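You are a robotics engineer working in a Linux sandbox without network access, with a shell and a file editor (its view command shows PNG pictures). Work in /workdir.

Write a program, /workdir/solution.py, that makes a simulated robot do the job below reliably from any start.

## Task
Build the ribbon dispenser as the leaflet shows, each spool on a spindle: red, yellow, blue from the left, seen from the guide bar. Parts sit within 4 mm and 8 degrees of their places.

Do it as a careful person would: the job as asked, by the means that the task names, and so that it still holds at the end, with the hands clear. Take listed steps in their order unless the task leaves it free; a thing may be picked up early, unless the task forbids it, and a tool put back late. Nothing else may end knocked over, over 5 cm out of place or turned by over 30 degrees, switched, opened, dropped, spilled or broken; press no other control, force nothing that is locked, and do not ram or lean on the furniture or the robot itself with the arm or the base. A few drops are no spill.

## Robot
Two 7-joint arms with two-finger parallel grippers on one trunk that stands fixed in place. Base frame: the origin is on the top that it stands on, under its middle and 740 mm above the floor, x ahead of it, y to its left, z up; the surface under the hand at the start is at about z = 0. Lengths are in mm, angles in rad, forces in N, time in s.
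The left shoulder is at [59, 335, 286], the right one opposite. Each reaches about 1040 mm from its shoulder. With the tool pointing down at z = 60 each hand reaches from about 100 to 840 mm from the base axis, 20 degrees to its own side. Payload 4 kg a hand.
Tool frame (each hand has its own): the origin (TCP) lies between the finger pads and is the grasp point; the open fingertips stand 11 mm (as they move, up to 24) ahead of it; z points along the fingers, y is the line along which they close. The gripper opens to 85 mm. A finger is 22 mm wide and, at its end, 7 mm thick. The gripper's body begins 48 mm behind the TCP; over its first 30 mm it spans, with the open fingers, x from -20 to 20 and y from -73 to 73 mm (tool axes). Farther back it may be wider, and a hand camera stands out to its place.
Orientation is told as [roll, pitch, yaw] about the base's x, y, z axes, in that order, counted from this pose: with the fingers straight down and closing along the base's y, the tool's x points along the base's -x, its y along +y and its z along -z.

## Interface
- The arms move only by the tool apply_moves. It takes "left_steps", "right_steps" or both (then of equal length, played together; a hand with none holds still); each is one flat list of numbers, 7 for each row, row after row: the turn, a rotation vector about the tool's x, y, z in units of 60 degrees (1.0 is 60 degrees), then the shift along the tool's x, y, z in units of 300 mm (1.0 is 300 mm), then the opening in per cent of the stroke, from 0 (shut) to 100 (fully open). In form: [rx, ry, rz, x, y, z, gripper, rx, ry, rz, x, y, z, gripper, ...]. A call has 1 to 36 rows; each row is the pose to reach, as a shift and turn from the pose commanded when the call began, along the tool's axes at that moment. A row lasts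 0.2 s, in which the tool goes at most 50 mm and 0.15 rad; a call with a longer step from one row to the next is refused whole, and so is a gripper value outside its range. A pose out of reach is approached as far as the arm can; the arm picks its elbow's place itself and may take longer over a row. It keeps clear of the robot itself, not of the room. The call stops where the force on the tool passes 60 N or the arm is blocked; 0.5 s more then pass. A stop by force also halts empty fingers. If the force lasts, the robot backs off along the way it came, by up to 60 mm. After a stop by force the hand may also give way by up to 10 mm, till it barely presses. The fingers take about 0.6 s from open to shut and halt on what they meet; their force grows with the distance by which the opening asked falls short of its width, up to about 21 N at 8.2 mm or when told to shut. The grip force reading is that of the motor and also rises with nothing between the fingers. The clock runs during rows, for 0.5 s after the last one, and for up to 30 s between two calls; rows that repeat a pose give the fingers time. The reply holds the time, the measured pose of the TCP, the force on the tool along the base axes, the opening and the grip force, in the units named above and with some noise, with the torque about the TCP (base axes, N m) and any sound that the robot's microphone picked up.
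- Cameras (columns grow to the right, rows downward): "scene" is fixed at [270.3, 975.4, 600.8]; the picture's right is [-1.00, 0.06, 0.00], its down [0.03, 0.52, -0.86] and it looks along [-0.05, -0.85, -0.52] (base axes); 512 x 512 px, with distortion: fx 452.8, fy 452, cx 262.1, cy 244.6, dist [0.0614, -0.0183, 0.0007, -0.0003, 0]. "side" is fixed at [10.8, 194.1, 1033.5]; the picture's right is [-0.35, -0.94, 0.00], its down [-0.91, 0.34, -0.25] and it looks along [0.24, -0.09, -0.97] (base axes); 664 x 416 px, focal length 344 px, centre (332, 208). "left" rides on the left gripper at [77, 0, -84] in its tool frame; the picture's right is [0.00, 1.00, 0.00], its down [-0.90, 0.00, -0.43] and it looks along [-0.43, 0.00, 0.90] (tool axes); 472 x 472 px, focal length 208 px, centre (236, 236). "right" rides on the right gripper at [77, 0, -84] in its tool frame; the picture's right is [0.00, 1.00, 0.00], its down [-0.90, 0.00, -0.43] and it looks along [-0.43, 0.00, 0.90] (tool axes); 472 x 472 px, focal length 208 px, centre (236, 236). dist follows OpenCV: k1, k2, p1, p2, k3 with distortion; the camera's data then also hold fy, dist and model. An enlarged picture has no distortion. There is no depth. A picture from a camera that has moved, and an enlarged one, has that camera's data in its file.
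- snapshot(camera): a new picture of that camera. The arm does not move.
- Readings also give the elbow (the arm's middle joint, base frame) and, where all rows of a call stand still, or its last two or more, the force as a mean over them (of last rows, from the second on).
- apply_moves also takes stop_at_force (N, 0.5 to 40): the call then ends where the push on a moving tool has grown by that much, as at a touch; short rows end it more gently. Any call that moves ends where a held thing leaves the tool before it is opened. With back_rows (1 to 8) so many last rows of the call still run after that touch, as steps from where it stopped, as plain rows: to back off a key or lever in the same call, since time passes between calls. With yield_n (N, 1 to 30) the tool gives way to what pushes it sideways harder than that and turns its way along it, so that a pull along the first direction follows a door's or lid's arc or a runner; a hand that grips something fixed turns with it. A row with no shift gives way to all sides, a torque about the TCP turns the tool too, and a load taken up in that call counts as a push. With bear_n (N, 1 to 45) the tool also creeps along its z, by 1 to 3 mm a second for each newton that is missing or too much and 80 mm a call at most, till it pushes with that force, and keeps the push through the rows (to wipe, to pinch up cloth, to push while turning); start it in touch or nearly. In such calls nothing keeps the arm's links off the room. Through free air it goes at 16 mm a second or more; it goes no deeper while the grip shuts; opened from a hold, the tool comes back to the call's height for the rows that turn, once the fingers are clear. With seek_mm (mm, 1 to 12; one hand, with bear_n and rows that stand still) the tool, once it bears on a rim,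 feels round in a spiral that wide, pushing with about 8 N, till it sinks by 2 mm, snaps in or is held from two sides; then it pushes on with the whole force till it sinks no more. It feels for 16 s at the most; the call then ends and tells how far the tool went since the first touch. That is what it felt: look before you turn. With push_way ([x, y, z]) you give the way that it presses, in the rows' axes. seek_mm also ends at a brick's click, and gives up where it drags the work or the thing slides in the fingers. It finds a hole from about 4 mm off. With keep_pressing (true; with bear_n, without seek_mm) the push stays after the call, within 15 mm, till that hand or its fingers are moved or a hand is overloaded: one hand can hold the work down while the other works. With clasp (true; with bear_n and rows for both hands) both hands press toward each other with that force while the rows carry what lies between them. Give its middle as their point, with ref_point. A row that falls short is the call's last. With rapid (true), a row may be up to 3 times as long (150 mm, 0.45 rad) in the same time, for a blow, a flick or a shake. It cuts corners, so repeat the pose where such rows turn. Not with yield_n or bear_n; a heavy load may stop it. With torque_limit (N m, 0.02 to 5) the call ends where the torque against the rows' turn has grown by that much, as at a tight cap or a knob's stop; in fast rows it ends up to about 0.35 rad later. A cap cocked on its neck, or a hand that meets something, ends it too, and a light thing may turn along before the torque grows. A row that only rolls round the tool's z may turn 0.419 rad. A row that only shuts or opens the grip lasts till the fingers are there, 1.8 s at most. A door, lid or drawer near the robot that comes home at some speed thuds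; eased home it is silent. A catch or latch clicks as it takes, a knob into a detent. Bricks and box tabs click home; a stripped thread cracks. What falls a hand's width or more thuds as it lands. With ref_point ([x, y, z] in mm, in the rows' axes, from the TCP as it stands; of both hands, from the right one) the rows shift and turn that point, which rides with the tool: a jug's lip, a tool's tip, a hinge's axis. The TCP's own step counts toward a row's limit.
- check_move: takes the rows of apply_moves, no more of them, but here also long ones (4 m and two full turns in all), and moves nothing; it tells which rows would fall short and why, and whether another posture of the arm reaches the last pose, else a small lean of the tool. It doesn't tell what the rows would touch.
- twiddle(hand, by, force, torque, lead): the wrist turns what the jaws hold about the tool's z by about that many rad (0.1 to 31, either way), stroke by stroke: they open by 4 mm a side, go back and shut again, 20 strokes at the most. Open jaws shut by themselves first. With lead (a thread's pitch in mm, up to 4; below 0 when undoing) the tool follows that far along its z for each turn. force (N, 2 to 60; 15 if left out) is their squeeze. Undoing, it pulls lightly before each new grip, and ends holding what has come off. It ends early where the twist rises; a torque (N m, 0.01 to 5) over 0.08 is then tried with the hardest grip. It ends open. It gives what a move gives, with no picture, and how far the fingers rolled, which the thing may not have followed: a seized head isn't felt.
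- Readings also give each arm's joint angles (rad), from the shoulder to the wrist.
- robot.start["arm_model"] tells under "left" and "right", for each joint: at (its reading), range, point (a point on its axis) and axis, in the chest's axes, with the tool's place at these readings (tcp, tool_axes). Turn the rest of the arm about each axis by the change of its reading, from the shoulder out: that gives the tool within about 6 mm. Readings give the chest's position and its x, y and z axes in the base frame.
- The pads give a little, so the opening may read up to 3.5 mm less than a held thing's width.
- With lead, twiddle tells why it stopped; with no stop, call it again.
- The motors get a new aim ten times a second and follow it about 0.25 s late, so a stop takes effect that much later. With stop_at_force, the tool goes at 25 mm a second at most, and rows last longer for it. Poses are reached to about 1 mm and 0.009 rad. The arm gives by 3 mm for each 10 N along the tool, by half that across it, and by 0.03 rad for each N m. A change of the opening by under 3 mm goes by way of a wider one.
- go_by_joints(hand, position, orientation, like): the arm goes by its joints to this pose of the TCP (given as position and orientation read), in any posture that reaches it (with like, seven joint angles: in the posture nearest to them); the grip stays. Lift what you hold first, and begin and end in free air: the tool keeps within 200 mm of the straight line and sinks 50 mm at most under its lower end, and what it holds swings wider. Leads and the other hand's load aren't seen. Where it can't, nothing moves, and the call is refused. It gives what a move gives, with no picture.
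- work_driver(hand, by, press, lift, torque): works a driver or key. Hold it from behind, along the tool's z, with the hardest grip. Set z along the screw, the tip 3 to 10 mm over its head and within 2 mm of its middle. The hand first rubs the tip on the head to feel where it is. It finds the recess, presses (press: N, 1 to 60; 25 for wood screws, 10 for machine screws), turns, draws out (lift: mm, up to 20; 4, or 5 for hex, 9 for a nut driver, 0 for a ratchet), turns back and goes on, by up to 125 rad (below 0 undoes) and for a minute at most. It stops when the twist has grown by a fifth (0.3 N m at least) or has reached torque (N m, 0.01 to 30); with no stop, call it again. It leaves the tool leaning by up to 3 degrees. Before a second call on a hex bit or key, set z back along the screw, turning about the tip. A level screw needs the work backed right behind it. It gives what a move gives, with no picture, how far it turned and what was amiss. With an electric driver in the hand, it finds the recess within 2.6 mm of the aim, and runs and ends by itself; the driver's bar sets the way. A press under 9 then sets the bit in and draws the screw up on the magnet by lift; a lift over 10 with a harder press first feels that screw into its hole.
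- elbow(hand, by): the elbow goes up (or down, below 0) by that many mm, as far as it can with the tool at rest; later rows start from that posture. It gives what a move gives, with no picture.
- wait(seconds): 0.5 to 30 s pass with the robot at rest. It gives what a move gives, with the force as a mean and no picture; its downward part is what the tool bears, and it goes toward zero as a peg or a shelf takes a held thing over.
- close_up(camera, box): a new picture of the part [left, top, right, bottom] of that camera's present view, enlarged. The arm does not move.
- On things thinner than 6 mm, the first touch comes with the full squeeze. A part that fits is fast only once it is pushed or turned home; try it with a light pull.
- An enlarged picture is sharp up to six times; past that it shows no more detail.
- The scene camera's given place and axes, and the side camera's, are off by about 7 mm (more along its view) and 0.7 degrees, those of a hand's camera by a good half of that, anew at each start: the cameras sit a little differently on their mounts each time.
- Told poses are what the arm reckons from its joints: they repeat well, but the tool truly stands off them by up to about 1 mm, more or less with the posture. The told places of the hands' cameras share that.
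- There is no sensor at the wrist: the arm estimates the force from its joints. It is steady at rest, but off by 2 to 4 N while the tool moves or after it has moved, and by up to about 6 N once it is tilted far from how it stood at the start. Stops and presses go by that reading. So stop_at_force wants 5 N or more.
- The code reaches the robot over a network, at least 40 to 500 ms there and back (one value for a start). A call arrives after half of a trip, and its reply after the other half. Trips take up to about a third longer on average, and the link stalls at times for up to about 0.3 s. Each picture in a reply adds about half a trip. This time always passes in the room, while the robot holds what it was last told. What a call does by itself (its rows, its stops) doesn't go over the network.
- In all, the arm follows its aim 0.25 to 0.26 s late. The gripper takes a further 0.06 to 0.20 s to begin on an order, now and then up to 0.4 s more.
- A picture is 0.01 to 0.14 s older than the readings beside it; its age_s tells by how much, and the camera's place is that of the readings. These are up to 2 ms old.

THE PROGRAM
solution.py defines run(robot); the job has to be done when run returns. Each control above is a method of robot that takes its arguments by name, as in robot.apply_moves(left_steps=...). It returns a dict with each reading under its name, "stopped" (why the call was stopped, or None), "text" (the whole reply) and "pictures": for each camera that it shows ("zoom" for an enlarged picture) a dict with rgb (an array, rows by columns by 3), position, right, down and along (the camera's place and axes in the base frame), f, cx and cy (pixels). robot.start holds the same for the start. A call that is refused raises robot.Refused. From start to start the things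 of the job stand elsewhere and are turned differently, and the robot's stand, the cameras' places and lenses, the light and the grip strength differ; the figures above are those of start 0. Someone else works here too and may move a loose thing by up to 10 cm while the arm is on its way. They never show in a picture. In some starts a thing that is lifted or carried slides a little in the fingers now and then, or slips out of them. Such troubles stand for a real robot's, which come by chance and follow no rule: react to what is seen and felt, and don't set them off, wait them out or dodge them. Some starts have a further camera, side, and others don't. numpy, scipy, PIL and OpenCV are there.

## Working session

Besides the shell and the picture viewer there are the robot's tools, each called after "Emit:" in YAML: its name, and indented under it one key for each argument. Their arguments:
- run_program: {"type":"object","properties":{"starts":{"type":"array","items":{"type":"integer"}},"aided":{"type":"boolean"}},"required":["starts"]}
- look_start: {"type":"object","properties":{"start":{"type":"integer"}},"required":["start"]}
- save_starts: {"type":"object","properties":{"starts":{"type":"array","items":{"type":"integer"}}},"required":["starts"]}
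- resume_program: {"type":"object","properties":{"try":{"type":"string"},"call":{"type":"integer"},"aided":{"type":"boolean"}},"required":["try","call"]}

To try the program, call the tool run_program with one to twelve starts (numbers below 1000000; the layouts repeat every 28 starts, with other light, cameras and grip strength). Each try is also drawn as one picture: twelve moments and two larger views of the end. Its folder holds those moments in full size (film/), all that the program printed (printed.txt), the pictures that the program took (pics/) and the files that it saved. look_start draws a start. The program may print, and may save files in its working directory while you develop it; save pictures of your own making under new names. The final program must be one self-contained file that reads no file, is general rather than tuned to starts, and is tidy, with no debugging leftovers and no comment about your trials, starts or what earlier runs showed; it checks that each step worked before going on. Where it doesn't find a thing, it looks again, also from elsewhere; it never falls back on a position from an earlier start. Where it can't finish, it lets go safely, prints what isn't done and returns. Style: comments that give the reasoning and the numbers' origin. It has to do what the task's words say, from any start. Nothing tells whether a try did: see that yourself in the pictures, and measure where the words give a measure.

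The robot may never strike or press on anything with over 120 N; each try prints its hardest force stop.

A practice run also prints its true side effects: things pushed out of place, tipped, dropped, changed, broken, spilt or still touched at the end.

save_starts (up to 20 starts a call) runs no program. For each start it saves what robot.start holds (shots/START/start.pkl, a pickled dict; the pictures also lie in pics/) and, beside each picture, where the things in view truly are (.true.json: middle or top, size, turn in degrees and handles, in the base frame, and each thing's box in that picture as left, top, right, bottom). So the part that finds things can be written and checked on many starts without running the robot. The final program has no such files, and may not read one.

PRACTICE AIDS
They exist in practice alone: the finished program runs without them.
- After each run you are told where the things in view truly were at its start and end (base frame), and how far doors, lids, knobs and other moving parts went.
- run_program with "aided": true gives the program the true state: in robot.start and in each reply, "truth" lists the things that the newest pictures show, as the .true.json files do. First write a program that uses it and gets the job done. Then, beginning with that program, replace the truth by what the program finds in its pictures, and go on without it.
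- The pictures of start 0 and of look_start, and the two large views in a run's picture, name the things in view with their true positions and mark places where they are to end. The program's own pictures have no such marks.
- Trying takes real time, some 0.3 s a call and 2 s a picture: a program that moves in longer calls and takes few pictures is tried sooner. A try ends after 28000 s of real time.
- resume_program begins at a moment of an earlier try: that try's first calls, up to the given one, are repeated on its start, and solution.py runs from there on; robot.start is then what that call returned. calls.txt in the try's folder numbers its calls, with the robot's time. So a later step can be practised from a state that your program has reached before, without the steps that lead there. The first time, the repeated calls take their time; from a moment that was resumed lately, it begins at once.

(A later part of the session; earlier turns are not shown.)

```bash
cd /workdir; cat src/30_view.py src/35_find.py
```

```text
# ----------------------------------------------------------------------------------------------
# Pictures, and fitting a shape's edges to them.
# ----------------------------------------------------------------------------------------------


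class View:
    """A picture with its camera. `blockers` are the fingers and their load, `balls` the arms."""

    def __init__(self, picture, camera=None, blockers=(), balls=np.zeros((0, 4))):
        self.rgb = np.ascontiguousarray(picture["rgb"])
        self.size = np.array(self.rgb.shape[1::-1])
        self.f = float(picture["f"])
        self.centre = np.array([picture["cx"], picture["cy"]], float) - 0.5
        axes = np.transpose([picture["right"], picture["down"], picture["along"]])
        self.told = frame(Rotation.from_matrix(axes).as_matrix(), picture["position"])
        self.camera = self.told if camera is None else camera
        self.blockers, self.balls = list(blockers), balls

    @property
    def eye(self):
        return self.camera[:3, 3]

    def depth(self, points):
        return (points - self.eye) @ self.camera[:3, 2]

    def scale(self, point):
        """Pixels for a mm at this point."""
        return self.f / max(self.depth(point), 30.0)

    def project(self, points):
        local = (points - self.eye) @ self.camera[:3, :3]
        return local[..., :2] / np.maximum(local[..., 2:], 1e-3) * self.f + self.centre

    def contains(self, pixels, margin=3):
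        return ((pixels >= margin) & (pixels <= self.size - 1 - margin)).all(-1)

    def cover(self, things, spare, counts=lambda tint: True):
        """Mask of the pixels that the things cover, grown by `spare` pixels."""
        mask = np.zeros(self.rgb.shape[:2], np.uint8)
        for thing in things:
            for corners in itertools.compress(thing.shape.pieces, map(counts, thing.shape.tints)):
                corners = apply(thing.pose, corners)
                corners = corners[self.depth(corners) > 5]
                if len(corners) > 2:
                    pixels = np.clip(self.project(corners), -2e4, 2e4).round().astype(np.int32)
                    cv2.fillConvexPoly(mask, cv2.convexHull(pixels), 1)
        return cv2.dilate(mask, np.ones((2 * spare + 1,) * 2, np.uint8)) > 0

    def handled(self):
        """Mask of the pixels that the fingers and their load cover, with 1.5 mm to spare."""
        return self.cover(self.blockers, int(self.f / 120 * 1.5))

    def blocked(self):
        """Mask of the pixels in which any part of the robot may show."""
        mask = (self.handled | self.cover([MAST], 2)).astype(np.uint8)
        for ball in self.balls:
            away = np.linalg.norm(ball[:3] - self.eye)
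            if self.depth(ball[:3]) > ball[3]:
                axis = (ball[:3] - self.eye) / away
                u = unit(np.cross(axis, self.camera[:3, 0] + 0.1))
                angle = np.arange(12)[:, None] * np.pi / 6
                rim = ball[:3] + 1.12 * ball[3] * (np.cos(angle) * u + np.sin(angle) * np.cross(axis, u))
                cv2.fillConvexPoly(mask, np.clip(self.project(rim), -2e4, 2e4).astype(np.int32), 1)
        return mask > 0

    def behind_robot(self, points):
        """Which of the points have the mast or an arm before them."""
        rays, centres = points - self.eye, self.balls[:, :3] - self.eye
        share = np.clip(rays @ centres.T / (rays ** 2).sum(1, keepdims=True), 0, 1)
        passing = np.linalg.norm(share[..., None] * rays[:, None] - centres, axis=2)
        return (passing < 1.05 * self.balls[:, 3]).any(1) | MAST.hides(points, self.eye, -2)

    def open_at(self, points):
        """Pixels of the points, and which of them are in the picture and clear of the robot."""
        pixels = self.project(points)
        seen = self.contains(pixels)
        column, row = pixels[seen].round().astype(int).T
        hidden, doubtful = self.handled[row, column], self.blocked[row, column]
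        hidden[doubtful] |= self.behind_robot(points[seen][doubtful])
        seen[seen] = ~hidden
        return pixels, seen

    def smooth(self):
        """A root evens out the contrast between dark wood and bright plastic."""
        return cv2.GaussianBlur(np.sqrt(self.rgb.astype(np.float32) + 12) * 20, (0, 0), 0.8)

    def grain(self):
        """The slope that the picture's grain alone gives."""
        return float(np.median(np.linalg.norm(np.diff(self.smooth[::4], axis=1), axis=2)))


def lookup(image, pixels):
    """The image's values at fractional pixels of any array shape."""
    flat = pixels.reshape(-1, 2).astype(np.float32)
    padded = np.resize(flat, (len(flat) // 1024 + 1, 1024, 2))
    values = cv2.remap(image, padded, None, cv2.INTER_LINEAR, borderMode=cv2.BORDER_REPLICATE)
    return values.reshape(-1, *image.shape[2:])[:len(flat)].reshape(pixels.shape[:-1] + image.shape[2:])


class Traces:
    """A shape's visible edge points in one view, with the picture's slope across each of them."""

    STEP = 0.5      # pixels between the samples across an edge

    def __init__(self, view, shape, pose, others, reach, spacing=4.0):
        middle = apply(pose, shape.middle)
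        scale = view.scale(middle)
        eye = apply(inverse(pose), view.eye)
        local, along = shape.edge_points(eye, max(spacing / scale, shape.radius / 60))
        points = apply(pose, local)
        pixels, keep = view.open_at(points)
        tangent = view.project(apply(pose, local + 0.1 * along)) - pixels
        keep &= np.linalg.norm(tangent, axis=1) > 0.025 * scale     # not seen end-on
        keep[keep] = ~shape.hides(local[keep], eye)
        for other in others:
            if keep.any():
                keep[keep] = ~other.hides(points[keep], view.eye)
        self.view, self.local, self.pixels = view, local[keep], pixels[keep]
        tangent = unit(tangent[keep])
        self.normal = tangent[:, ::-1] * (1, -1)
        self.offsets = np.arange(-np.ceil(reach) - 1, np.ceil(reach) + 1.1, self.STEP)
        across = self.pixels[:, None] + self.offsets[:, None] * self.normal[:, None]
        profile = sum(lookup(view.smooth, across + k * tangent[:, None]) for k in (-1.5, 0, 1.5)) / 3
        self.slope = np.linalg.norm(profile[:, 2:] - profile[:, :-2], axis=2)
        self.offsets = self.offsets[1:-1]
        self.faint = 0.7 + 1.3 * view.grain
        # Two edges within 3 pixels blur into one line that lies on neither.
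        self.lone = np.ones(len(self.local), bool)
        a, b = cKDTree(self.pixels).query_pairs(spacing, output_type="ndarray").T
        gap = np.abs(((self.pixels[a] - self.pixels[b]) * self.normal[a]).sum(1))
        crowded = (gap > 0.6) & (gap < 3)
        self.lone[a[crowded]] = self.lone[b[crowded]] = False

    def rates(self, pose):
        """Pixels across the edge for each unit of the six parts of a twist of the pose."""
        view, points = self.view, apply(pose, self.local)
        ray = (view.project(points) - view.centre) / view.f
        pull = np.c_[self.normal, -(self.normal * ray).sum(1)] * (view.f / view.depth(points))[:, None]
        pull = pull @ view.camera[:3, :3].T
        return np.c_[pull, np.cross(points - pose[:3, 3], pull)]

    def moved(self, pose):
        """How far across its edge each point lies at another pose, in pixels."""
        return ((self.view.project(apply(pose, self.local)) - self.pixels) * self.normal).sum(1)

    def peaks(self):
        """Where the slope peaks, to a fraction of a pixel, and how clearly (0 to 1)."""
        left, mid, right = self.slope[:, :-2], self.slope[:, 1:-1], self.slope[:, 2:]
        is_peak = (mid >= left) & (mid > right) & (mid > self.faint)
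        # A sharpened picture has faint echoes beside each strong edge.
        is_peak &= mid > 0.3 * maximum_filter1d(mid, 13, axis=1)
        place = self.offsets[1:-1] + self.STEP / 2 * (left - right) / np.minimum(left - 2 * mid + right, -1e-6)
        return place, is_peak * np.minimum(mid / (4 * self.faint), 1.0)

    def misses(self, pose, tolerance):
        """For each point the way to the likeliest edge in the picture, and that edge's weight."""
        place, clarity = self.peaks
        miss = place - self.moved(pose)[:, None]
        weight = clarity * np.maximum(1 - (miss / tolerance) ** 2, 0) ** 2
        rows, best = np.arange(len(miss)), weight.argmax(1)
        return miss[rows, best], weight[rows, best]


Fit = collections.namedtuple("Fit", "pose support count variance")


def best_nudge(traces, pose, freedom, steps=9):
    """Try a grid over the twists (rows of `freedom`); the one that lays most points on edges wins."""
    grid = np.array(list(itertools.product(np.linspace(-1, 1, steps), repeat=len(freedom))))
    twists, score = grid @ freedom, -0.02 * (grid ** 2).sum(1)
    count = sum(len(trace.local) for trace in traces)
    for trace in traces:
        rates = trace.rates(pose)
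        blur = np.abs(rates @ freedom.T).mean() / (steps - 1) / trace.STEP
        _, clarity = trace.peaks
        near = gaussian_filter1d(clarity, 1.5 + blur, axis=1) * (1.5 + blur) * 2.5
        index = ((twists @ rates.T - trace.offsets[1]) / trace.STEP).round().astype(int)
        index = np.clip(index, 0, near.shape[1] - 1)
        score += np.minimum(near, 1)[np.arange(len(rates)), index].sum(1) / count
    return nudged(pose, twists[score.argmax()])


def fit_edges(shape, pose, views, doubt, others=(), search=None):
    """Fit the pose to the pictures' edges.

    doubt: how far the pose may be off, as the standard deviations of the six parts of a twist, or
    as six twists in rows. search: up to four twists over which a grid is tried first.
    The fit's support is the share of the visible edge points that lie on an edge in the pictures,
    its variance the covariance of the twist by which it may still be off.
    """
    doubt = np.diag(doubt) if np.ndim(doubt) == 1 else doubt
    stiffness = np.linalg.inv(doubt.T @ doubt)
    start = pose

    def traces_at(reach_mm, least_pixels, spacing=4.0):
        middle = apply(pose, shape.middle)
        found = [Traces(view, shape, pose, others, reach_mm * view.scale(middle) + least_pixels, spacing)
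                 for view in views if view.depth(middle) > 40]
        return [trace for trace in found if len(trace.local) > 3]

    if search is not None:
        for share in (1.0, 0.35):
            freedom = np.array(search) * share
            reach = np.linalg.norm(freedom[:, :3].sum(0)) + shape.radius * np.linalg.norm(freedom[:, 3:])
            traces = traces_at(reach, 3, 6.0)
            if traces:
                pose = best_nudge(traces, pose, freedom, 11 if len(freedom) < 4 else 7)
    for tolerance_mm, least_pixels in ((1.2, 2.5), (0.5, 2.0), (0.1, 1.5)):
        traces = traces_at(tolerance_mm, least_pixels + 1)
        if not traces:
            return Fit(start, 0.0, 0, doubt.T @ doubt)
        for _ in range(4):
            # A line's points share their errors, so each counts as if it were off by a pixel.
            normal, pull = stiffness.copy(), stiffness @ twist_between(pose, start)
            for trace in traces:
                tolerance = tolerance_mm * trace.view.scale(pose[:3, 3]) + least_pixels
                miss, weight = trace.misses(pose, tolerance)
                weight = weight * np.where(trace.lone, 1.0, 0.15)
                rates = trace.rates(pose)
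                normal += rates.T @ (rates * weight[:, None])
                pull += rates.T @ (weight * miss)
            pose = nudged(pose, np.linalg.solve(normal, pull))
    on_edge = np.concatenate([trace.misses(pose, 2.0)[1] > 0.15 for trace in traces])
    return Fit(pose, on_edge.mean(), len(on_edge), np.linalg.inv(normal))


def merit(fit):
    """The support of a few edge points says little."""
    return fit.support * fit.count / (fit.count + 20)


def fit_closely(shape, pose, views, doubt, others, search):
    """As fit_edges, but also from the pose as it is, and from beside the result.

    The search may take one edge of a cap or a flange for the other, a few mm along the part.
    """
    fits = [fit_edges(shape, pose, views, doubt, others, twists) for twists in (search, None)]
    best = max(fits, key=merit)
    beside = max((fit_edges(shape, best.pose @ shift(x), views, doubt, others) for x in (-6, -3, 3, 6)), key=merit)
    return beside if merit(beside) > merit(best) + 0.02 else best


# ----------------------------------------------------------------------------------------------
# Finding things: sort the pixels by colour, let all pictures vote on which places in space hold
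# that colour, slide the shape over the votes, and let its edges confirm the best places.
# ----------------------------------------------------------------------------------------------

# Warmth (log red over blue) and greenness, counted from the table's colour in the same picture,
# which takes the camera's colour cast out. Paler tones are what blur makes of a narrow ribbon.
HUES = [("table", 0.0, 0.0), ("white", 0.27, -0.01), ("walnut", 0.57, -0.09), ("beech", 0.58, 0.0),
        ("brass", 0.85, 0.11), ("yellow", 1.1, 0.22), ("red", 1.1, -0.47), ("red", 0.8, -0.3),
        ("blue", -0.4, -0.01)]
ALIKE = {"brass": ("brass", "yellow", "beech"), "yellow": ("yellow", "brass"), "steel": ("white",),
         "print": [name for name, _, _ in HUES[1:]]}
CELL = 4.0
TABLE = ((-160.0, -760.0), (800.0, 760.0))      # as far as the hands reach
ROOM = ((-300.0, -1000.0), (1100.0, 1000.0))    # where the leaflet may stand
UNFENCED = np.array([[0.0, 0.0, -1e4]])         # a fence is lines (a, b, c); inside, a x + b y + c < 0
LEAST_MERIT = 0.9       # of votes (1.5 at best) and edges (1 at best) together


@functools.lru_cache(maxsize=32)
def hue_names(view):
    """For each pixel of a whole view, the name of the nearest of the HUES."""
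    blurred = cv2.GaussianBlur(view.rgb.astype(np.float32), (0, 0), 0.7)
    red, green, blue = np.log(blurred + 4).transpose(2, 0, 1)
    warmth, greenness = red - blue - 0.2 * green, green - (red + blue) / 2      # shade is bluer
    # The table is the coldest of the large surfaces.
    table = ~view.blocked & (warmth < np.percentile(warmth[~view.blocked], 12) + 0.06)
    warmth, greenness = warmth - np.median(warmth[table]), greenness - np.median(greenness[table])
    nearest = np.argmin([(warmth - w) ** 2 + (3 * (greenness - g)) ** 2 for _, w, g in HUES], axis=0)
    return np.array([name for name, _, _ in HUES])[nearest]


def hues_of(tint):
    return set(ALIKE.get(tint, [tint]))


def votes(view, wanted, known):
    """Two pictures: each pixel's vote for or against the wanted hues, and the weight of its voice.

    A known thing may stand before what is sought, so its pixels speak only softly against it,
    and not at all where they have the same colour.
    """
    names = hue_names(view)
    like, table = np.isin(names, list(wanted)), names == "table"
    covered = view.cover(known, 1) & ~table
    voice = np.where(covered & ~like, 0.2, 1.0) * ~view.blocked
    voice[view.cover(known, 2, lambda tint: hues_of(tint) & wanted) & ~table] = 0
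    warm = ~(table | like | view.blocked)
    if "white" in wanted:       # as is the blur between the cold table and anything warm
        voice[like & (cv2.dilate(warm.astype(np.uint8), np.ones((5, 5), np.uint8)) > 0)] = 0
    voice[[0, -1]] = voice[:, [0, -1]] = 0
    return np.dstack([voice * (1.0 * like - (table | (covered & ~like))), voice]).astype(np.float32)


class Poll:
    """What the pictures think of points in space: from -1 (empty) to 1 (of the colour)."""

    def __init__(self, views, colour, known):
        self.ballots = [(view, votes(view, hues_of(colour), known)) for view in views]

    def __call__(self, points):
        # A near view, which shows more detail, has the louder voice.
        tally = sum(lookup(ballot, view.project(points)) * np.minimum(
            view.f / np.linalg.norm(points - view.eye, axis=-1, keepdims=True), 1.0) ** 2
            for view, ballot in self.ballots)
        return (tally[..., 0] / (tally[..., 1] + 0.05)).astype(np.float32)


def layers(shape, stance):
    """Heights at which a shape that rests in this stance is compared with the votes."""
    heights = apply(stance, shape.corners)[:, 2]
    low, high = heights.min(), min(heights.max(), 130.0)
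    count = 2 if high - low < 25 else 4
    return low + (high - low) * (np.arange(count) + 0.5) / count


def stencil(shape, stance, height, cell):
    """The shape's cut at this height counts for, a halo round the cut counts against."""
    reach = int(shape.radius * 1.1 / cell) + 5
    steps = np.arange(-reach, reach + 1) * cell
    points = np.stack(np.meshgrid(steps, steps, [height]), -1)[:, :, 0]
    distance = shape.distance(apply(inverse(stance), points))
    inside, halo = distance < 0.5, (distance > 1.5 * cell) & (distance < 3.6 * cell)
    return (inside / max(inside.sum(), 1) - 0.5 * halo / halo.sum()).astype(np.float32)


def distinct(shape, entries, tolerance, most):
    """The first so many (score, pose) entries that do not look like an earlier one."""
    kept = []
    for score, pose in entries:
        if len(kept) < most and not any(looks_alike(shape, pose, other, tolerance) for _, other in kept):
            kept.append((score, pose))
    return kept


def likely_poses(shape, stance, poll, fence):
    """(score, pose) for the best places and headings of the shape in this stance; 1.5 is perfect."""
    cell, area = (2.5 * CELL, ROOM) if shape is LEAFLET else (CELL, TABLE)
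    xs, ys = (np.arange(low, high, cell) for low, high in zip(*area))
    headings = np.arange(0, 360, 360 / np.clip(round(shape.radius / cell / 2) * 8, 24, 72))
    scores = np.zeros((len(headings), len(ys), len(xs)), np.float32)
    heights = layers(shape, stance)
    for height in heights:
        opinion = poll(np.stack(np.meshgrid(xs, ys, [height]), -1)[:, :, 0])
        pattern = stencil(shape, stance, height, cell)
        middle = (len(pattern) // 2,) * 2
        for score, degrees in zip(scores, headings):
            turned = cv2.warpAffine(pattern, cv2.getRotationMatrix2D(middle, -degrees, 1), pattern.shape)
            score += cv2.filter2D(opinion, -1, turned, borderType=cv2.BORDER_CONSTANT) / len(heights)
    peaks = np.argwhere((scores == maximum_filter(scores, (5, 7, 7), mode="wrap")) & (scores > 0.3))
    found = [(scores[k, j, i], on_table(xs[i], ys[j], headings[k] * DEG) @ stance) for k, j, i in peaks
             if (fence @ (xs[i], ys[j], 1)).max() < -15]       # the table's edge looks like a thin part
    found = distinct(shape, sorted(found, key=lambda entry: -entry[0]), 6, 5)
    if shape is LEAFLET:        # it faces the robot; the votes hardly tell how far back it stands
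        found = [entry for entry in found if entry[1][:2, 1] @ entry[1][:2, 3] > 0][:2]
        return [(score, pose @ shift(y=back) @ turn(z=yaw)) for score, pose in found
                for back in (0, 20, 40, 60) for yaw in (-0.04, 0.04)]
    if found and shape in SPOOLS.values():      # a blob of ribbon hardly tells which way it faces
        score, pose = found[0]
        return found[:2] + [(score, pose @ turn(*stance[2, :3] * k * np.pi / 8)) for k in range(1, 8)]
    return found


def slide_twists(reach, angle):
    """Twists along the table and about the vertical, for the grid search of fit_edges."""
    return [(reach, 0, 0, 0, 0, 0), (0, reach, 0, 0, 0, 0), (0, 0, 0, 0, 0, angle)]


def find(shape, stances, views, known, seeds=(), fence=UNFENCED):
    """Fits of the shape on the table or at the seeds, the likeliest first."""
    poll = Poll(views, shape.colour, known)
    likely = [entry for stance in stances for entry in likely_poses(shape.core, stance, poll, fence)]
    likely += [(poll(apply(pose, shape.core.filling)).mean() + 0.5, pose) for pose in seeds]
    reach, found = 7.0 + shape.radius / 20, []
    for score, pose in likely:
        fit = fit_edges(shape, pose, views, (reach, reach, 0.5, 0.005, 0.005, 0.15), known,
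                        slide_twists(reach, min(0.25, 1.3 * reach / shape.radius)))
        # The support of a few edge points says little.
        found.append((score + fit.support * fit.count / (fit.count + shape.radius / 3), fit))
        note_find(score, fit)
    return [fit for merit, fit in sorted(found, key=lambda entry: -entry[0]) if merit > LEAST_MERIT]


def sum_within(row_sums, pixels):
    """For each set of pixels, the picture's sum over their convex outline, by Green's theorem."""
    angle = np.arange(16) * np.pi / 8
    rim = np.take_along_axis(pixels, (pixels @ [np.cos(angle), np.sin(angle)]).argmax(1)[..., None], 1)
    sides = np.roll(rim, -1, 1) - rim
    samples = rim[:, :, None] + sides[:, :, None] * np.linspace(0.06, 0.94, 8)[:, None]
    return (lookup(row_sums, samples).mean(2) * sides[..., 1]).sum(1)


def leaning_poses(shape, point, views, known, count=60, brood=30):
    """Poses near the point, turned anyhow, whose outlines cover most of the shape's colour.

    The best of many random poses are improved side by side, in ever smaller random steps.
    """
    row_sums = [np.cumsum(votes(view, hues_of(shape.colour), known)[..., 0], axis=1) for view in views]
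    outline = shape.pieces[0] if shape is BAR else shape.corners[ConvexHull(shape.corners).vertices]
    random = np.random.default_rng(len(known) + round(abs(point[0]) * 100))

    def rated(rotations, middles):
        corners = (outline - shape.middle) @ rotations.transpose(0, 2, 1)
        middles[:, 2] = np.maximum(middles[:, 2], -corners[..., 2].min(1))      # not through the table
        return sum(sum_within(sums, view.project(corners + middles[:, None]))
                   for view, sums in zip(views, row_sums))

    size = 2 * count * brood
    rotations = Rotation.from_quat(random.normal(size=(size, 4))).as_matrix()
    middles = np.c_[random.normal(point[:2], 10, (size, 2)), random.uniform(0, 100, size)]
    best = np.argsort(-rated(rotations, middles))[:count]
    for spread in np.geomspace(1, 0.1, 12):
        steps = random.normal(size=(count * brood, 6)) * (5, 5, 12, 0.25, 0.25, 0.25) * spread
        steps[::brood] = 0
        parents = np.repeat(best, brood)
        rotations = Rotation.from_rotvec(steps[:, 3:]).as_matrix() @ rotations[parents]
        middles = middles[parents] + steps[:, :3]
        scores = rated(rotations, middles)
        best = scores.reshape(count, brood).argmax(1) + np.arange(count) * brood
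    found = [(scores[k], frame(rotations[k], middles[k]) @ shift(*-shape.middle)) for k in best[np.argsort(-scores[best])]]
    return [pose for _, pose in distinct(shape, found, 3, 20)]
```

```bash
cd /workdir; cat dev/bench.py; echo ------; cat dev/harvest.py; echo -----; cat /tmp/th.py; ls /tmp/*.pkl 2>/dev/null; ls runs 2>/dev/null | tail -30; ls
```

```text
"""Offline checks on harvested measurements: python3 dev/bench.py kind runs..."""
import os
exec(open('/workdir/dev/env.py').read())
VERBOSE[0]=False
def cases(run,kind):
    log=load_log(run); H,views=replay(log); V={v.index:v for v in views}
    for d in pickle.load(open(f'/tmp/harvest/{run}.pkl','rb')):
        if d['kind']!=kind: continue
        b=Builder(FakeRobot(log[0][2]))
        b.scene.things=[Thing(n,SHAPES[n],p) for n,p in d['things']]
        if b.named('base'):
            b.base=b.named('base')[0]
            b.free_slots=[s for s in CHEEK_SEATS if s[0,3] in d['free']]
            b.base.shape=BASE.joined([(CHEEK,s) for s in CHEEK_SEATS if s[0,3] not in d['free']])
        last=[r for m,k,r in log[:d['k']] if 'left_position' in r][-1]
        for h in b.hands: h.mount=d['mounts'][h.side]; h.read(last)
        hand=None
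        if 'side' in d:
            hand=b.hands[d['side']=='right']
            if d['load']: hand.load=Thing(d['load'][0],SHAPES[d['load'][0]],d['load'][1]); hand.load.riders=[Thing(n,SHAPES[n],p) for n,p in d['riders']]
            k=[d['k']-bool(d.get('given'))]
            def look(points=None,at_load=False,hand=hand,k=k):
                i=min(k[0],d.get('end',1e9)-1); k[0]+=1
                return hand.view_of(log[i][2]['pictures']['zoom'],[] if at_load else hand.held())
            hand.look=look
        else:
            vs=[V[i] for i in range(d['k'],d['end']) if log[i][0]=='close_up']
            for v in vs: v.camera=v.tool@d['mounts'][v.side]
            b.look_down_on=lambda *a,vs=vs,**k: vs
            b.upper_parts=[b.named(n)[0] for n in ('red spool','yellow spool','blue spool','bar')]; b.sort_riders()
        yield d,b,hand
if __name__=='__main__':
  kind=sys.argv[1]
  for run in sys.argv[2:]:
    n=0; t0=time.time()
    for d,b,hand in cases(run,kind):
        n+=1; NOTES.clear()
        if kind=='measure':
            t=b.scene.things[d['index']]; ok=b.measure(hand,t,d['doubt'],d['reach']); new=t.pose; old=d['thing'][1]
        elif kind=='load':
            ok=b.measure_load(hand,d['known']); new=hand.load.pose; old=d['load'][1]
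        else:
            try: b.inspect(); print(run,'unplaced',[p.name for p in b.unplaced()])
            except (Trouble,Hopeless) as e: print(run,e)
            if os.environ.get('V'): print('\n'.join(NOTES))
            continue
        mv,tn=apart(new,d['result'])
        if ok!=d['ok'] or mv>0.8 or tn>0.02: print(run,d['k']+1,d['ok'],ok,'was',twist_between(old,d['result'])*(1,1,1,1e3,1e3,1e3),'|',' '.join(NOTES[-1].split()))
    print(run,n,'cases',round(time.time()-t0),'s',flush=True)
------
"""Replay a run with its own program and store the inputs of each close measurement."""
import sys,pickle,os,numpy as np
run=sys.argv[1]
log=pickle.load(open(f'/workdir/runs/{run}/log.pkl','rb'))
ns={'__name__':'sol'}; exec(compile(open(f'/workdir/runs/{run}/solution.py').read(),'sol','exec'),ns)
class Diverged(BaseException): pass
class R:
    class Refused(Exception): pass
    def __init__(s): s.start=log[0][2]; s.k=1
    def __getattr__(s,name):
        def call(**kw):
            if s.k>=len(log) or log[s.k][0]!=name: raise Diverged()
            rep=log[s.k][2]; s.k+=1
            if 'refused' in rep: raise s.Refused(rep['refused'])
            return rep
        return call
r=R(); out=[]; W=ns['Workplace']; B=ns['Builder']
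def dump(t): return (t.name,t.pose.copy())
def state(self,hand=None):
    d=dict(k=r.k,things=[dump(t) for t in self.scene.things],free=[s[0,3] for s in self.free_slots],mounts={h.side:h.mount.copy() for h in self.hands})
    if hand: d.update(side=hand.side,load=hand.load and dump(hand.load),riders=hand.load and [dump(t) for t in hand.load.riders])
    return d
m0=W.measure
def measure(self,hand,thing,doubt=ns['ON_TABLE'],reach=5.0,view=None):
    d=state(self,hand); d.update(kind='measure',thing=dump(thing),index=self.scene.things.index(thing),doubt=doubt,reach=reach,given=view is not None)
    ok=m0(self,hand,thing,doubt,reach,view); d.update(ok=ok,result=thing.pose.copy()); out.append(d); return ok
W.measure=measure
l0=W.measure_load
def measure_load(self,hand,known):
    d=state(self,hand); d.update(kind='load',known=known,width=hand.grasp.width)
    ok=l0(self,hand,known); d.update(ok=ok,result=hand.load.pose.copy(),end=r.k); out.append(d); return ok
W.measure_load=measure_load
i0=B.inspect
def inspect(self):
    d=state(self); d.update(kind='inspect'); out.append(d)
    try: i0(self)
    finally: d.update(end=r.k,result=[dump(t) for t in self.upper_parts])
B.inspect=inspect
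try: ns['_run'](r)
except Diverged: print('diverged',end=' ')
except Exception as e: print(repr(e),end=' ')
print(run,r.k,len(log),len(out))
pickle.dump(out,open(f'/tmp/harvest/{run}.pkl','wb'))
-----
import glob,re,pickle,numpy as np
rows=[]
for run in sorted(glob.glob('/workdir/runs/02[034]_*')+glob.glob('/workdir/runs/015_*')):
    L=open(run+'/notes.txt').read().split('\n'); log=pickle.load(open(run+'/log.pkl','rb'))
    cur=None
    def nums(l): return [float(x) for x in re.findall(r'\[([^\]]*)\]',l)[-1].split()]
    def idx(l): return int(l[1:l.index(']')])
    for l in L:
        if ' take ' in l or 'TROUBLE' in l:
            if cur and cur.get('th'): rows.append(cur)
            cur=dict(run=run[-12:],side=l.split()[3],slant=float(l.split()[5]),th=[],sp=[],mz=[]) if 'take spindle' in l else None
        elif cur is None: continue
        elif ' width ' in l: cur['zg']=log[idx(l)-1][2][cur['side']+'_position'][2]; cur['i']=idx(l)
        elif 'measure spindle' in l: cur['mz'].append(nums(l)[2])
        elif 'load spindle' in l: cur['lz']=nums(l)[2]
        elif re.search('measure .* spool',l): cur['sp'].append(nums(l))
        elif ' thread ' in l:
            r=log[idx(l)-2][2]; cur['th'].append((float(l.split()[2]),float(l.split()[3]),r[cur['side']+'_position'][2],r[cur['side']+'_orientation']))
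out=[]
for c in rows:
    if c['slant']>1 or max(map(abs,c['th'][0][3][:2]))>0.03 or not 25<c['zg']<40: continue
    n=len(c['th']); sp=np.array(c['sp'][2:2+n]); tilt=np.linalg.norm(np.cumsum(sp[:,3:5],0),axis=1).max()
    out.append((c['th'][0][2]-c['zg']-18,c['th'][-1][1],tilt,np.cumsum(sp[:,2]).max(),c['lz'],sum(c['mz']),sum(s[2] for s in c['sp'][:2]),c['run'],c['i']))
for o in sorted(out): print(' '.join('%5.1f'%x for x in o[:7]),*o[7:])
/tmp/col.pkl
020_start286
020_start287
020_start288
020_start289
020_start290
020_start291
020_start293
020_start298
020_start304
020_start307
021_start293
022_start293
023_start311
023_start312
023_start313
023_start314
023_start316
023_start319
023_start320
023_start321
023_start322
023_start323
023_start324
023_start325
024_start0
024_start15
024_start22
024_start23
024_start24
024_start9
__pycache__
dev
pics
runs
shots
solution.py
src
start0
```

```bash
cd /workdir; cat src/40_arm.py src/50_hand.py
```

```text
# ----------------------------------------------------------------------------------------------
# Arms: kinematics from robot.start["arm_model"], and balls round the links for collisions.
# ----------------------------------------------------------------------------------------------

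TOOL_DOWN = frame(np.diag([-1.0, 1.0, -1.0]))       # the orientation that reads [0, 0, 0]
SWIVELS = np.array([0, 15, -15, 30, -30, 50, -50]) * DEG    # of the elbow, from straight up


def balls_along(start, end, radius):
    count = int(np.linalg.norm(np.subtract(end, start)) / radius) + 2
    return np.c_[np.linspace(start, end, count), np.full(count, radius)]


# In the tool frame: the hand camera, the box opposite it, the wrist's own sensor, the wrist.
HAND_BALLS = np.vstack([[(84, 0, -95, 22), (58, 0, -108, 12), (-43, 0, -90, 22), (-43, 0, -106, 22)],
                        balls_along((66, -30, -150), (66, 30, -150), 23),
                        balls_along((0, 0, -120), (0, 0, -270), 41)])
# The fingers at any opening, as the other hand has to reckon with them.
FINGER_BALLS = np.vstack([balls_along((0, -50, -60), (0, 50, -60), 34), balls_along((0, -40, -5), (0, 40, -5), 34)])


def about(axis, angles):
    """Rotation matrices about one axis, or one axis for each angle."""
    return Rotation.from_rotvec(np.asarray(angles)[:, None] * axis).as_matrix()


def zyz_angles(rotations):
    """Angles about z, y, z; of the two solutions, the one with the smaller first angle."""
    first = np.arctan2(rotations[:, 1, 2], rotations[:, 0, 2])
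    second = np.arccos(np.clip(rotations[:, 2, 2], -1, 1))
    third = np.arctan2(rotations[:, 2, 1], -rotations[:, 2, 0])
    flip = np.abs(first) > np.pi / 2
    return wrapped(first + flip * np.pi), np.where(flip, -second, second), wrapped(third + flip * np.pi)


def wrapped(angle):
    return (angle + np.pi) % (2 * np.pi) - np.pi


class Arm:
    """With all joints at zero the arm stands upright, its joints about z, y, z, y, z, y, z."""

    def __init__(self, model, chest):
        undo, self.points, self.axes = chest, [], []
        for axis, point, angle in zip(model["axis"], model["point"], model["at"]):
            axis, point = unit(np.array(axis, float)), np.array(point, float)
            self.points.append(apply(undo, point))
            self.axes.append(undo[:3, :3] @ axis)
            undo = undo @ shift(*point) @ turn(*(-angle * axis)) @ shift(*-point)
        tool_axes = Rotation.from_matrix(np.array(model["tool_axes"]).T).as_matrix()
        self.home = undo @ frame(tool_axes, model["tcp"])
        self.low, self.high = np.array(model["range"]).T
        self.signs = np.sign([axis[2 - k % 2] for k, axis in enumerate(self.axes)])
        x, y = self.points[0][:2]
        self.shoulder, elbow, wrist = (np.array([x, y, self.points[k][2]]) for k in (1, 3, 5))
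        self.upper, self.fore = elbow[2] - self.shoulder[2], wrist[2] - elbow[2]
        self.hand = self.home[2, 3] - wrist[2]
        side = np.array([0, 20.0, 0])
        groups = [(1, balls_along((x, y, 30), self.shoulder - 60 * UP, 47)),
                  (1, balls_along(self.shoulder - side, self.shoulder + side, 50)),
                  (3, balls_along(self.shoulder + 70 * UP, elbow - 70 * UP, 50)),
                  (4, balls_along(elbow - side, elbow + side, 51)),
                  (5, balls_along(elbow + 70 * UP, wrist - 55 * UP, 44)),
                  (6, balls_along(wrist - 0.7 * side, wrist + 0.7 * side, 41)),
                  (7, np.c_[apply(self.home, HAND_BALLS[:, :3]), HAND_BALLS[:, 3]])]
        self.link_of = np.concatenate([np.full(len(balls), link) for link, balls in groups])
        balls = np.vstack([balls for _, balls in groups])
        self.centres, self.radii = balls[:, :3], balls[:, 3]
        self.column = np.vstack([groups[0][1], np.r_[self.shoulder, 70]])      # at any heading

    def links(self, postures):
        """For each posture, how the fixed foot and the seven links have moved from zero."""
        moved = [np.tile(np.eye(4), (len(postures), 1, 1))]
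        for axis, point, angles in zip(self.axes, self.points, np.transpose(postures)):
            joint = moved[0].copy()
            joint[:, :3, :3] = about(axis, angles)
            joint[:, :3, 3] = point - joint[:, :3, :3] @ point
            moved.append(moved[-1] @ joint)
        return np.stack(moved, 1)

    def tools(self, postures):
        return self.links(postures)[:, 7] @ self.home

    def balls(self, postures):
        moved = self.links(postures)[:, self.link_of]
        return np.einsum("pbij,bj->pbi", moved[..., :3, :3], self.centres) + moved[..., :3, 3]

    def within(self, posture):
        return bool(np.all((posture > self.low + 0.02) & (posture < self.high - 0.02)))

    def solve(self, poses, swivels):
        """Postures for the poses, and their least room to a joint's end (below 0: out of reach).

        The closed form takes the joint axes to meet. They miss by some mm, so the wrist's aim is
        corrected by what the first answer falls short.
        """
        y_axis = np.array([0.0, 1.0, 0.0])
        aim = poses[:, :3, 3] - self.hand * poses[:, :3, 2] - self.shoulder
        for _ in range(2):
            span = np.linalg.norm(aim, axis=1)
            cosine = (span ** 2 - self.upper ** 2 - self.fore ** 2) / (2 * self.upper * self.fore)
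            bend = np.arccos(np.clip(cosine, -1, 1))
            lift = np.arccos(aim[:, 2] / span) - np.arctan2(self.fore * np.sin(bend),
                                                            self.upper + self.fore * np.cos(bend))
            azimuth = np.arctan2(aim[:, 1], aim[:, 0])
            facing = about(UP, azimuth)
            upper = about(unit(aim), swivels) @ facing @ about(y_axis, lift)
            first, second, third = zyz_angles(facing.transpose(0, 2, 1) @ upper)
            rest = (upper @ about(y_axis, bend)).transpose(0, 2, 1) @ poses[:, :3, :3] @ self.home[:3, :3].T
            postures = np.c_[wrapped(azimuth + first), second, third, bend,
                             np.transpose(zyz_angles(rest))] * self.signs
            aim = aim + poses[:, :3, 3] - self.tools(postures)[:, :3, 3]
        room = np.minimum(postures - self.low, self.high - postures)
        room[:, 3] = np.minimum(room[:, 3] * 3, bend - 0.3)     # a nearly straight arm tracks badly
        room[:, 6] -= 0.25      # near its end the robot spares this joint by swinging the elbow
        return postures, room.min(1)


# ----------------------------------------------------------------------------------------------
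# One hand: its moves, its grip and its camera.
# ----------------------------------------------------------------------------------------------

ROW_SHIFT, ROW_TURN, MOST_ROWS = 45.0, 0.14, 36      # a little under what a row may take
SHARPEST_BOX = 472 / 6                                # an enlargement is sharp up to six times


class Trouble(Exception):
    """A step did not go as planned; the job looks round again and goes on from what it sees."""


class Hopeless(Exception):
    """The job cannot be finished."""


class Hand:
    def __init__(self, robot, side):
        self.robot, self.side, self.other = robot, side, None
        start = robot.start
        chest = frame(np.transpose(start["chest axes"]), start["chest position"])
        self.arm = Arm(start["arm_model"][side], chest)
        self.read(start)
        self.aim, self.opening = self.pose, min(STROKE, self.width)
        self.mount = inverse(self.pose) @ View(start["pictures"][side]).told
        self.load, self.grasp = None, None      # what it holds, as a Thing in the tool frame, and how
        self.setbacks = 0       # how often this load has failed to get to its place
        self.park = self.posture
        self.failures = collections.Counter()       # how often each grasp has come to grief
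        self.refused = []       # the two postures of each leg that go_by_joints would not go
        self.way_out = []       # poses that lead from between the things to free air, last first

    def read(self, reply):
        side = self.side
        rotation = Rotation.from_euler("xyz", reply[side + "_orientation"]).as_matrix()
        self.pose = frame(rotation, reply[side + "_position"]) @ TOOL_DOWN
        self.posture = np.array(reply[side + "_joint angles"], float)
        self.width = float(reply[side + "_width"])
        self.force = np.array(reply.get(side + "_mean force", reply[side + "_contact_force"]), float)  #dev

    def dropped(self):
        return self.load is not None and self.width < self.grasp.width / 2

    def take_reply(self, reply, aim):
        """Returns why the move did not end well, or None."""
        self.read(reply)
        why = reply["stopped"]
        if not why and "out of reach" in reply["text"] and apart(self.pose, aim)[0] > 3:
            why = "out of reach"
        self.aim = self.pose if why else aim
        return f"the {self.load.name} has left the fingers" if self.dropped() else why

    def rows_to(self, poses, opening):
        """The flat list that apply_moves takes: steps from the present aim, along the tool's axes."""
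        back, rows = inverse(self.aim), []
        for pose in poses:
            step = back @ pose
            rows += [*rotation_vector(step) / (60 * DEG), *step[:3, 3] / 300, 100 * opening / STROKE]
        return [float(number) for number in rows]

    def follow(self, poses, opening=None, **options):
        """Play one row for each pose. Returns why it was stopped, or None."""
        self.opening = self.opening if opening is None else float(np.clip(opening, 0, STROKE))
        for first in range(0, len(poses), MOST_ROWS):
            part = poses[first:first + MOST_ROWS]
            steps = {self.side + "_steps": self.rows_to(part, self.opening)}
            if why := self.take_reply(self.robot.apply_moves(**steps, **options), part[-1]):
                return why
        return None

    def move(self, goal, step=ROW_SHIFT, opening=None, rest=0, **options):
        """Go straight to the goal, and rest there for so many rows."""
        twist = twist_between(self.aim, goal)
        count = int(max(np.linalg.norm(twist[:3]) / step, np.linalg.norm(twist[3:]) / ROW_TURN)) + 1
        poses = [nudged(self.aim, twist * (k + 1) / count) for k in range(count)]
        return self.follow(poses + [goal] * rest, opening, **options)

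    def bear(self, poses, force, **options):
        """Follow the poses while pressing straight down with this force, at whatever height that takes."""
        why = self.follow(poses, bear_n=force, push_way=(-self.aim[2, :3]).tolist(), **options)
        self.aim = self.pose
        return why

    def grip(self, opening):
        return self.follow([self.aim] * 2, opening)

    def swing(self, posture):
        """Go by the joints: rows that turn far let the elbow wander. Returns why it failed, or None."""
        pose = self.arm.tools(posture[None])[0]
        angles = Rotation.from_matrix((pose @ TOOL_DOWN)[:3, :3]).as_euler("xyz")
        try:
            reply = self.robot.go_by_joints(hand=self.side, position=pose[:3, 3].tolist(),
                                            orientation=angles.tolist(), like=posture.tolist())
        except self.robot.Refused as refusal:
            self.refused.append(np.r_[self.posture, posture])
            return f"refused: {refusal}"
        return self.take_reply(reply, pose)

    def balls(self, posture=None):
        posture = self.posture if posture is None else posture
        fingers = apply(self.arm.tools(posture[None])[0], FINGER_BALLS[:, :3])
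        return np.vstack([np.c_[self.arm.balls(posture[None])[0], self.arm.radii],
                          np.c_[fingers, FINGER_BALLS[:, 3]]])

    def hanging_posture(self, radius, height, azimuth=0.0, wrist=0.0):
        """The posture with the tool straight down, this far from the column."""
        x, y = self.arm.shoulder[:2] + radius * np.array([np.cos(azimuth), np.sin(azimuth)])
        pose = shift(x, y, height) @ turn(z=azimuth + np.pi) @ TOOL_DOWN
        return np.r_[self.arm.solve(pose[None], np.zeros(1))[0][0, :6], wrist]

    def parked(self):
        return np.abs(self.posture - self.park)[:6].max() < 0.25

    def held(self):
        """The load where it is now: a list of one Thing, or of none."""
        if self.load is None:
            return []
        return [Thing(self.load.name, self.load.shape, self.pose @ self.load.pose)]

    def bore_slope(self, postures):
        """The most that a held spool with a spindle in it slopes in these postures."""
        if self.load is None or not self.load.riders:
            return 0.0
        return np.abs((self.arm.tools(postures) @ self.load.pose)[:, 2, 0]).max()

    def give_up_load(self):
        """Hand the load back, with its pose in the base frame again."""
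        part, self.load = self.load, None
        part.move_to(self.pose @ part.pose)
        return part

    def view_of(self, picture, blockers=()):
        fingers = Thing("fingers", hand_shape(round(min(self.width, STROKE))), self.pose)
        balls = np.vstack([self.balls()[np.flatnonzero(self.arm.link_of < 7)], self.other.balls()])
        view = View(picture, self.pose @ self.mount, [fingers, *blockers], balls)
        view.hand, view.tool = self, self.pose
        return view

    def look(self, points=None, at_load=False):
        """A picture: the whole view, or enlarged to what shows these points."""
        blockers = [] if at_load else self.held()
        if points is None:
            return self.view_of(self.robot.snapshot(camera=self.side)["pictures"][self.side], blockers)
        whole = View(self.robot.start["pictures"][self.side], self.pose @ self.mount)
        pixels = np.clip(whole.project(np.array(points)), 0, whole.size)
        low, high = pixels.min(0), pixels.max(0)
        half = np.clip((high - low).max() + 12, SHARPEST_BOX, whole.size.min()) / 2
        middle = np.clip((low + high) / 2, half, whole.size - half)
        box = [round(float(value)) for value in (*(middle - half), *(middle + half))]
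        return self.view_of(self.robot.close_up(camera=self.side, box=box)["pictures"]["zoom"], blockers)

    def calibrate(self, views, thing, reach):
        """Find how the camera truly sits on the hand, from its pictures of one thing on the table.

        With the right mount, pictures from all sides agree on where the thing is; now they may
        differ by `reach` mm. The thing's pose is corrected too. If too few pictures show it well,
        nothing changes.
        """
        sightings = []
        for view in views:
            view.camera = view.tool @ self.mount
            fit = fit_edges(thing.shape, thing.pose, [view], (reach, reach, reach, 0.04, 0.04, 0.08),
                            search=slide_twists(reach, reach / 230))
            fit = fit_edges(thing.shape, fit.pose, [view], (8, 8, 8, 0.04, 0.04, 0.04))
            if fit.support > 0.78:
                wander = np.diag([0.2, 0.2, 0.2, 0.001, 0.001, 0.001]) ** 2     # of the arm's own reading
                weights = np.linalg.cholesky(np.linalg.inv(fit.variance + wander)).T
                sightings.append((view.tool, inverse(view.camera) @ fit.pose, weights))
        if len(sightings) < 3:
            note("calibrate FAILED", self.side)
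            return

        def unpack(numbers):
            return (self.mount @ nudged(np.eye(4), numbers[:6]),
                    on_table(*numbers[6:]))

        def misfit(numbers):
            mount, pose = unpack(numbers)
            return np.concatenate([numbers[:6] / (5, 5, 7, 0.008, 0.008, 0.008)] + [    # the stated play
                weights @ twist_between(pose, tool @ mount @ seen) for tool, seen, weights in sightings])

        guess = np.r_[np.zeros(6), thing.pose[:2, 3], heading(thing.pose)]
        solved = least_squares(misfit, guess, loss="soft_l1", x_scale="jac")
        note("calibrate", self.side, len(sightings), solved.x[:3], solved.x[3:6] * 1e3, np.abs(solved.fun).max())
        self.mount, thing.pose = unpack(solved.x)
```

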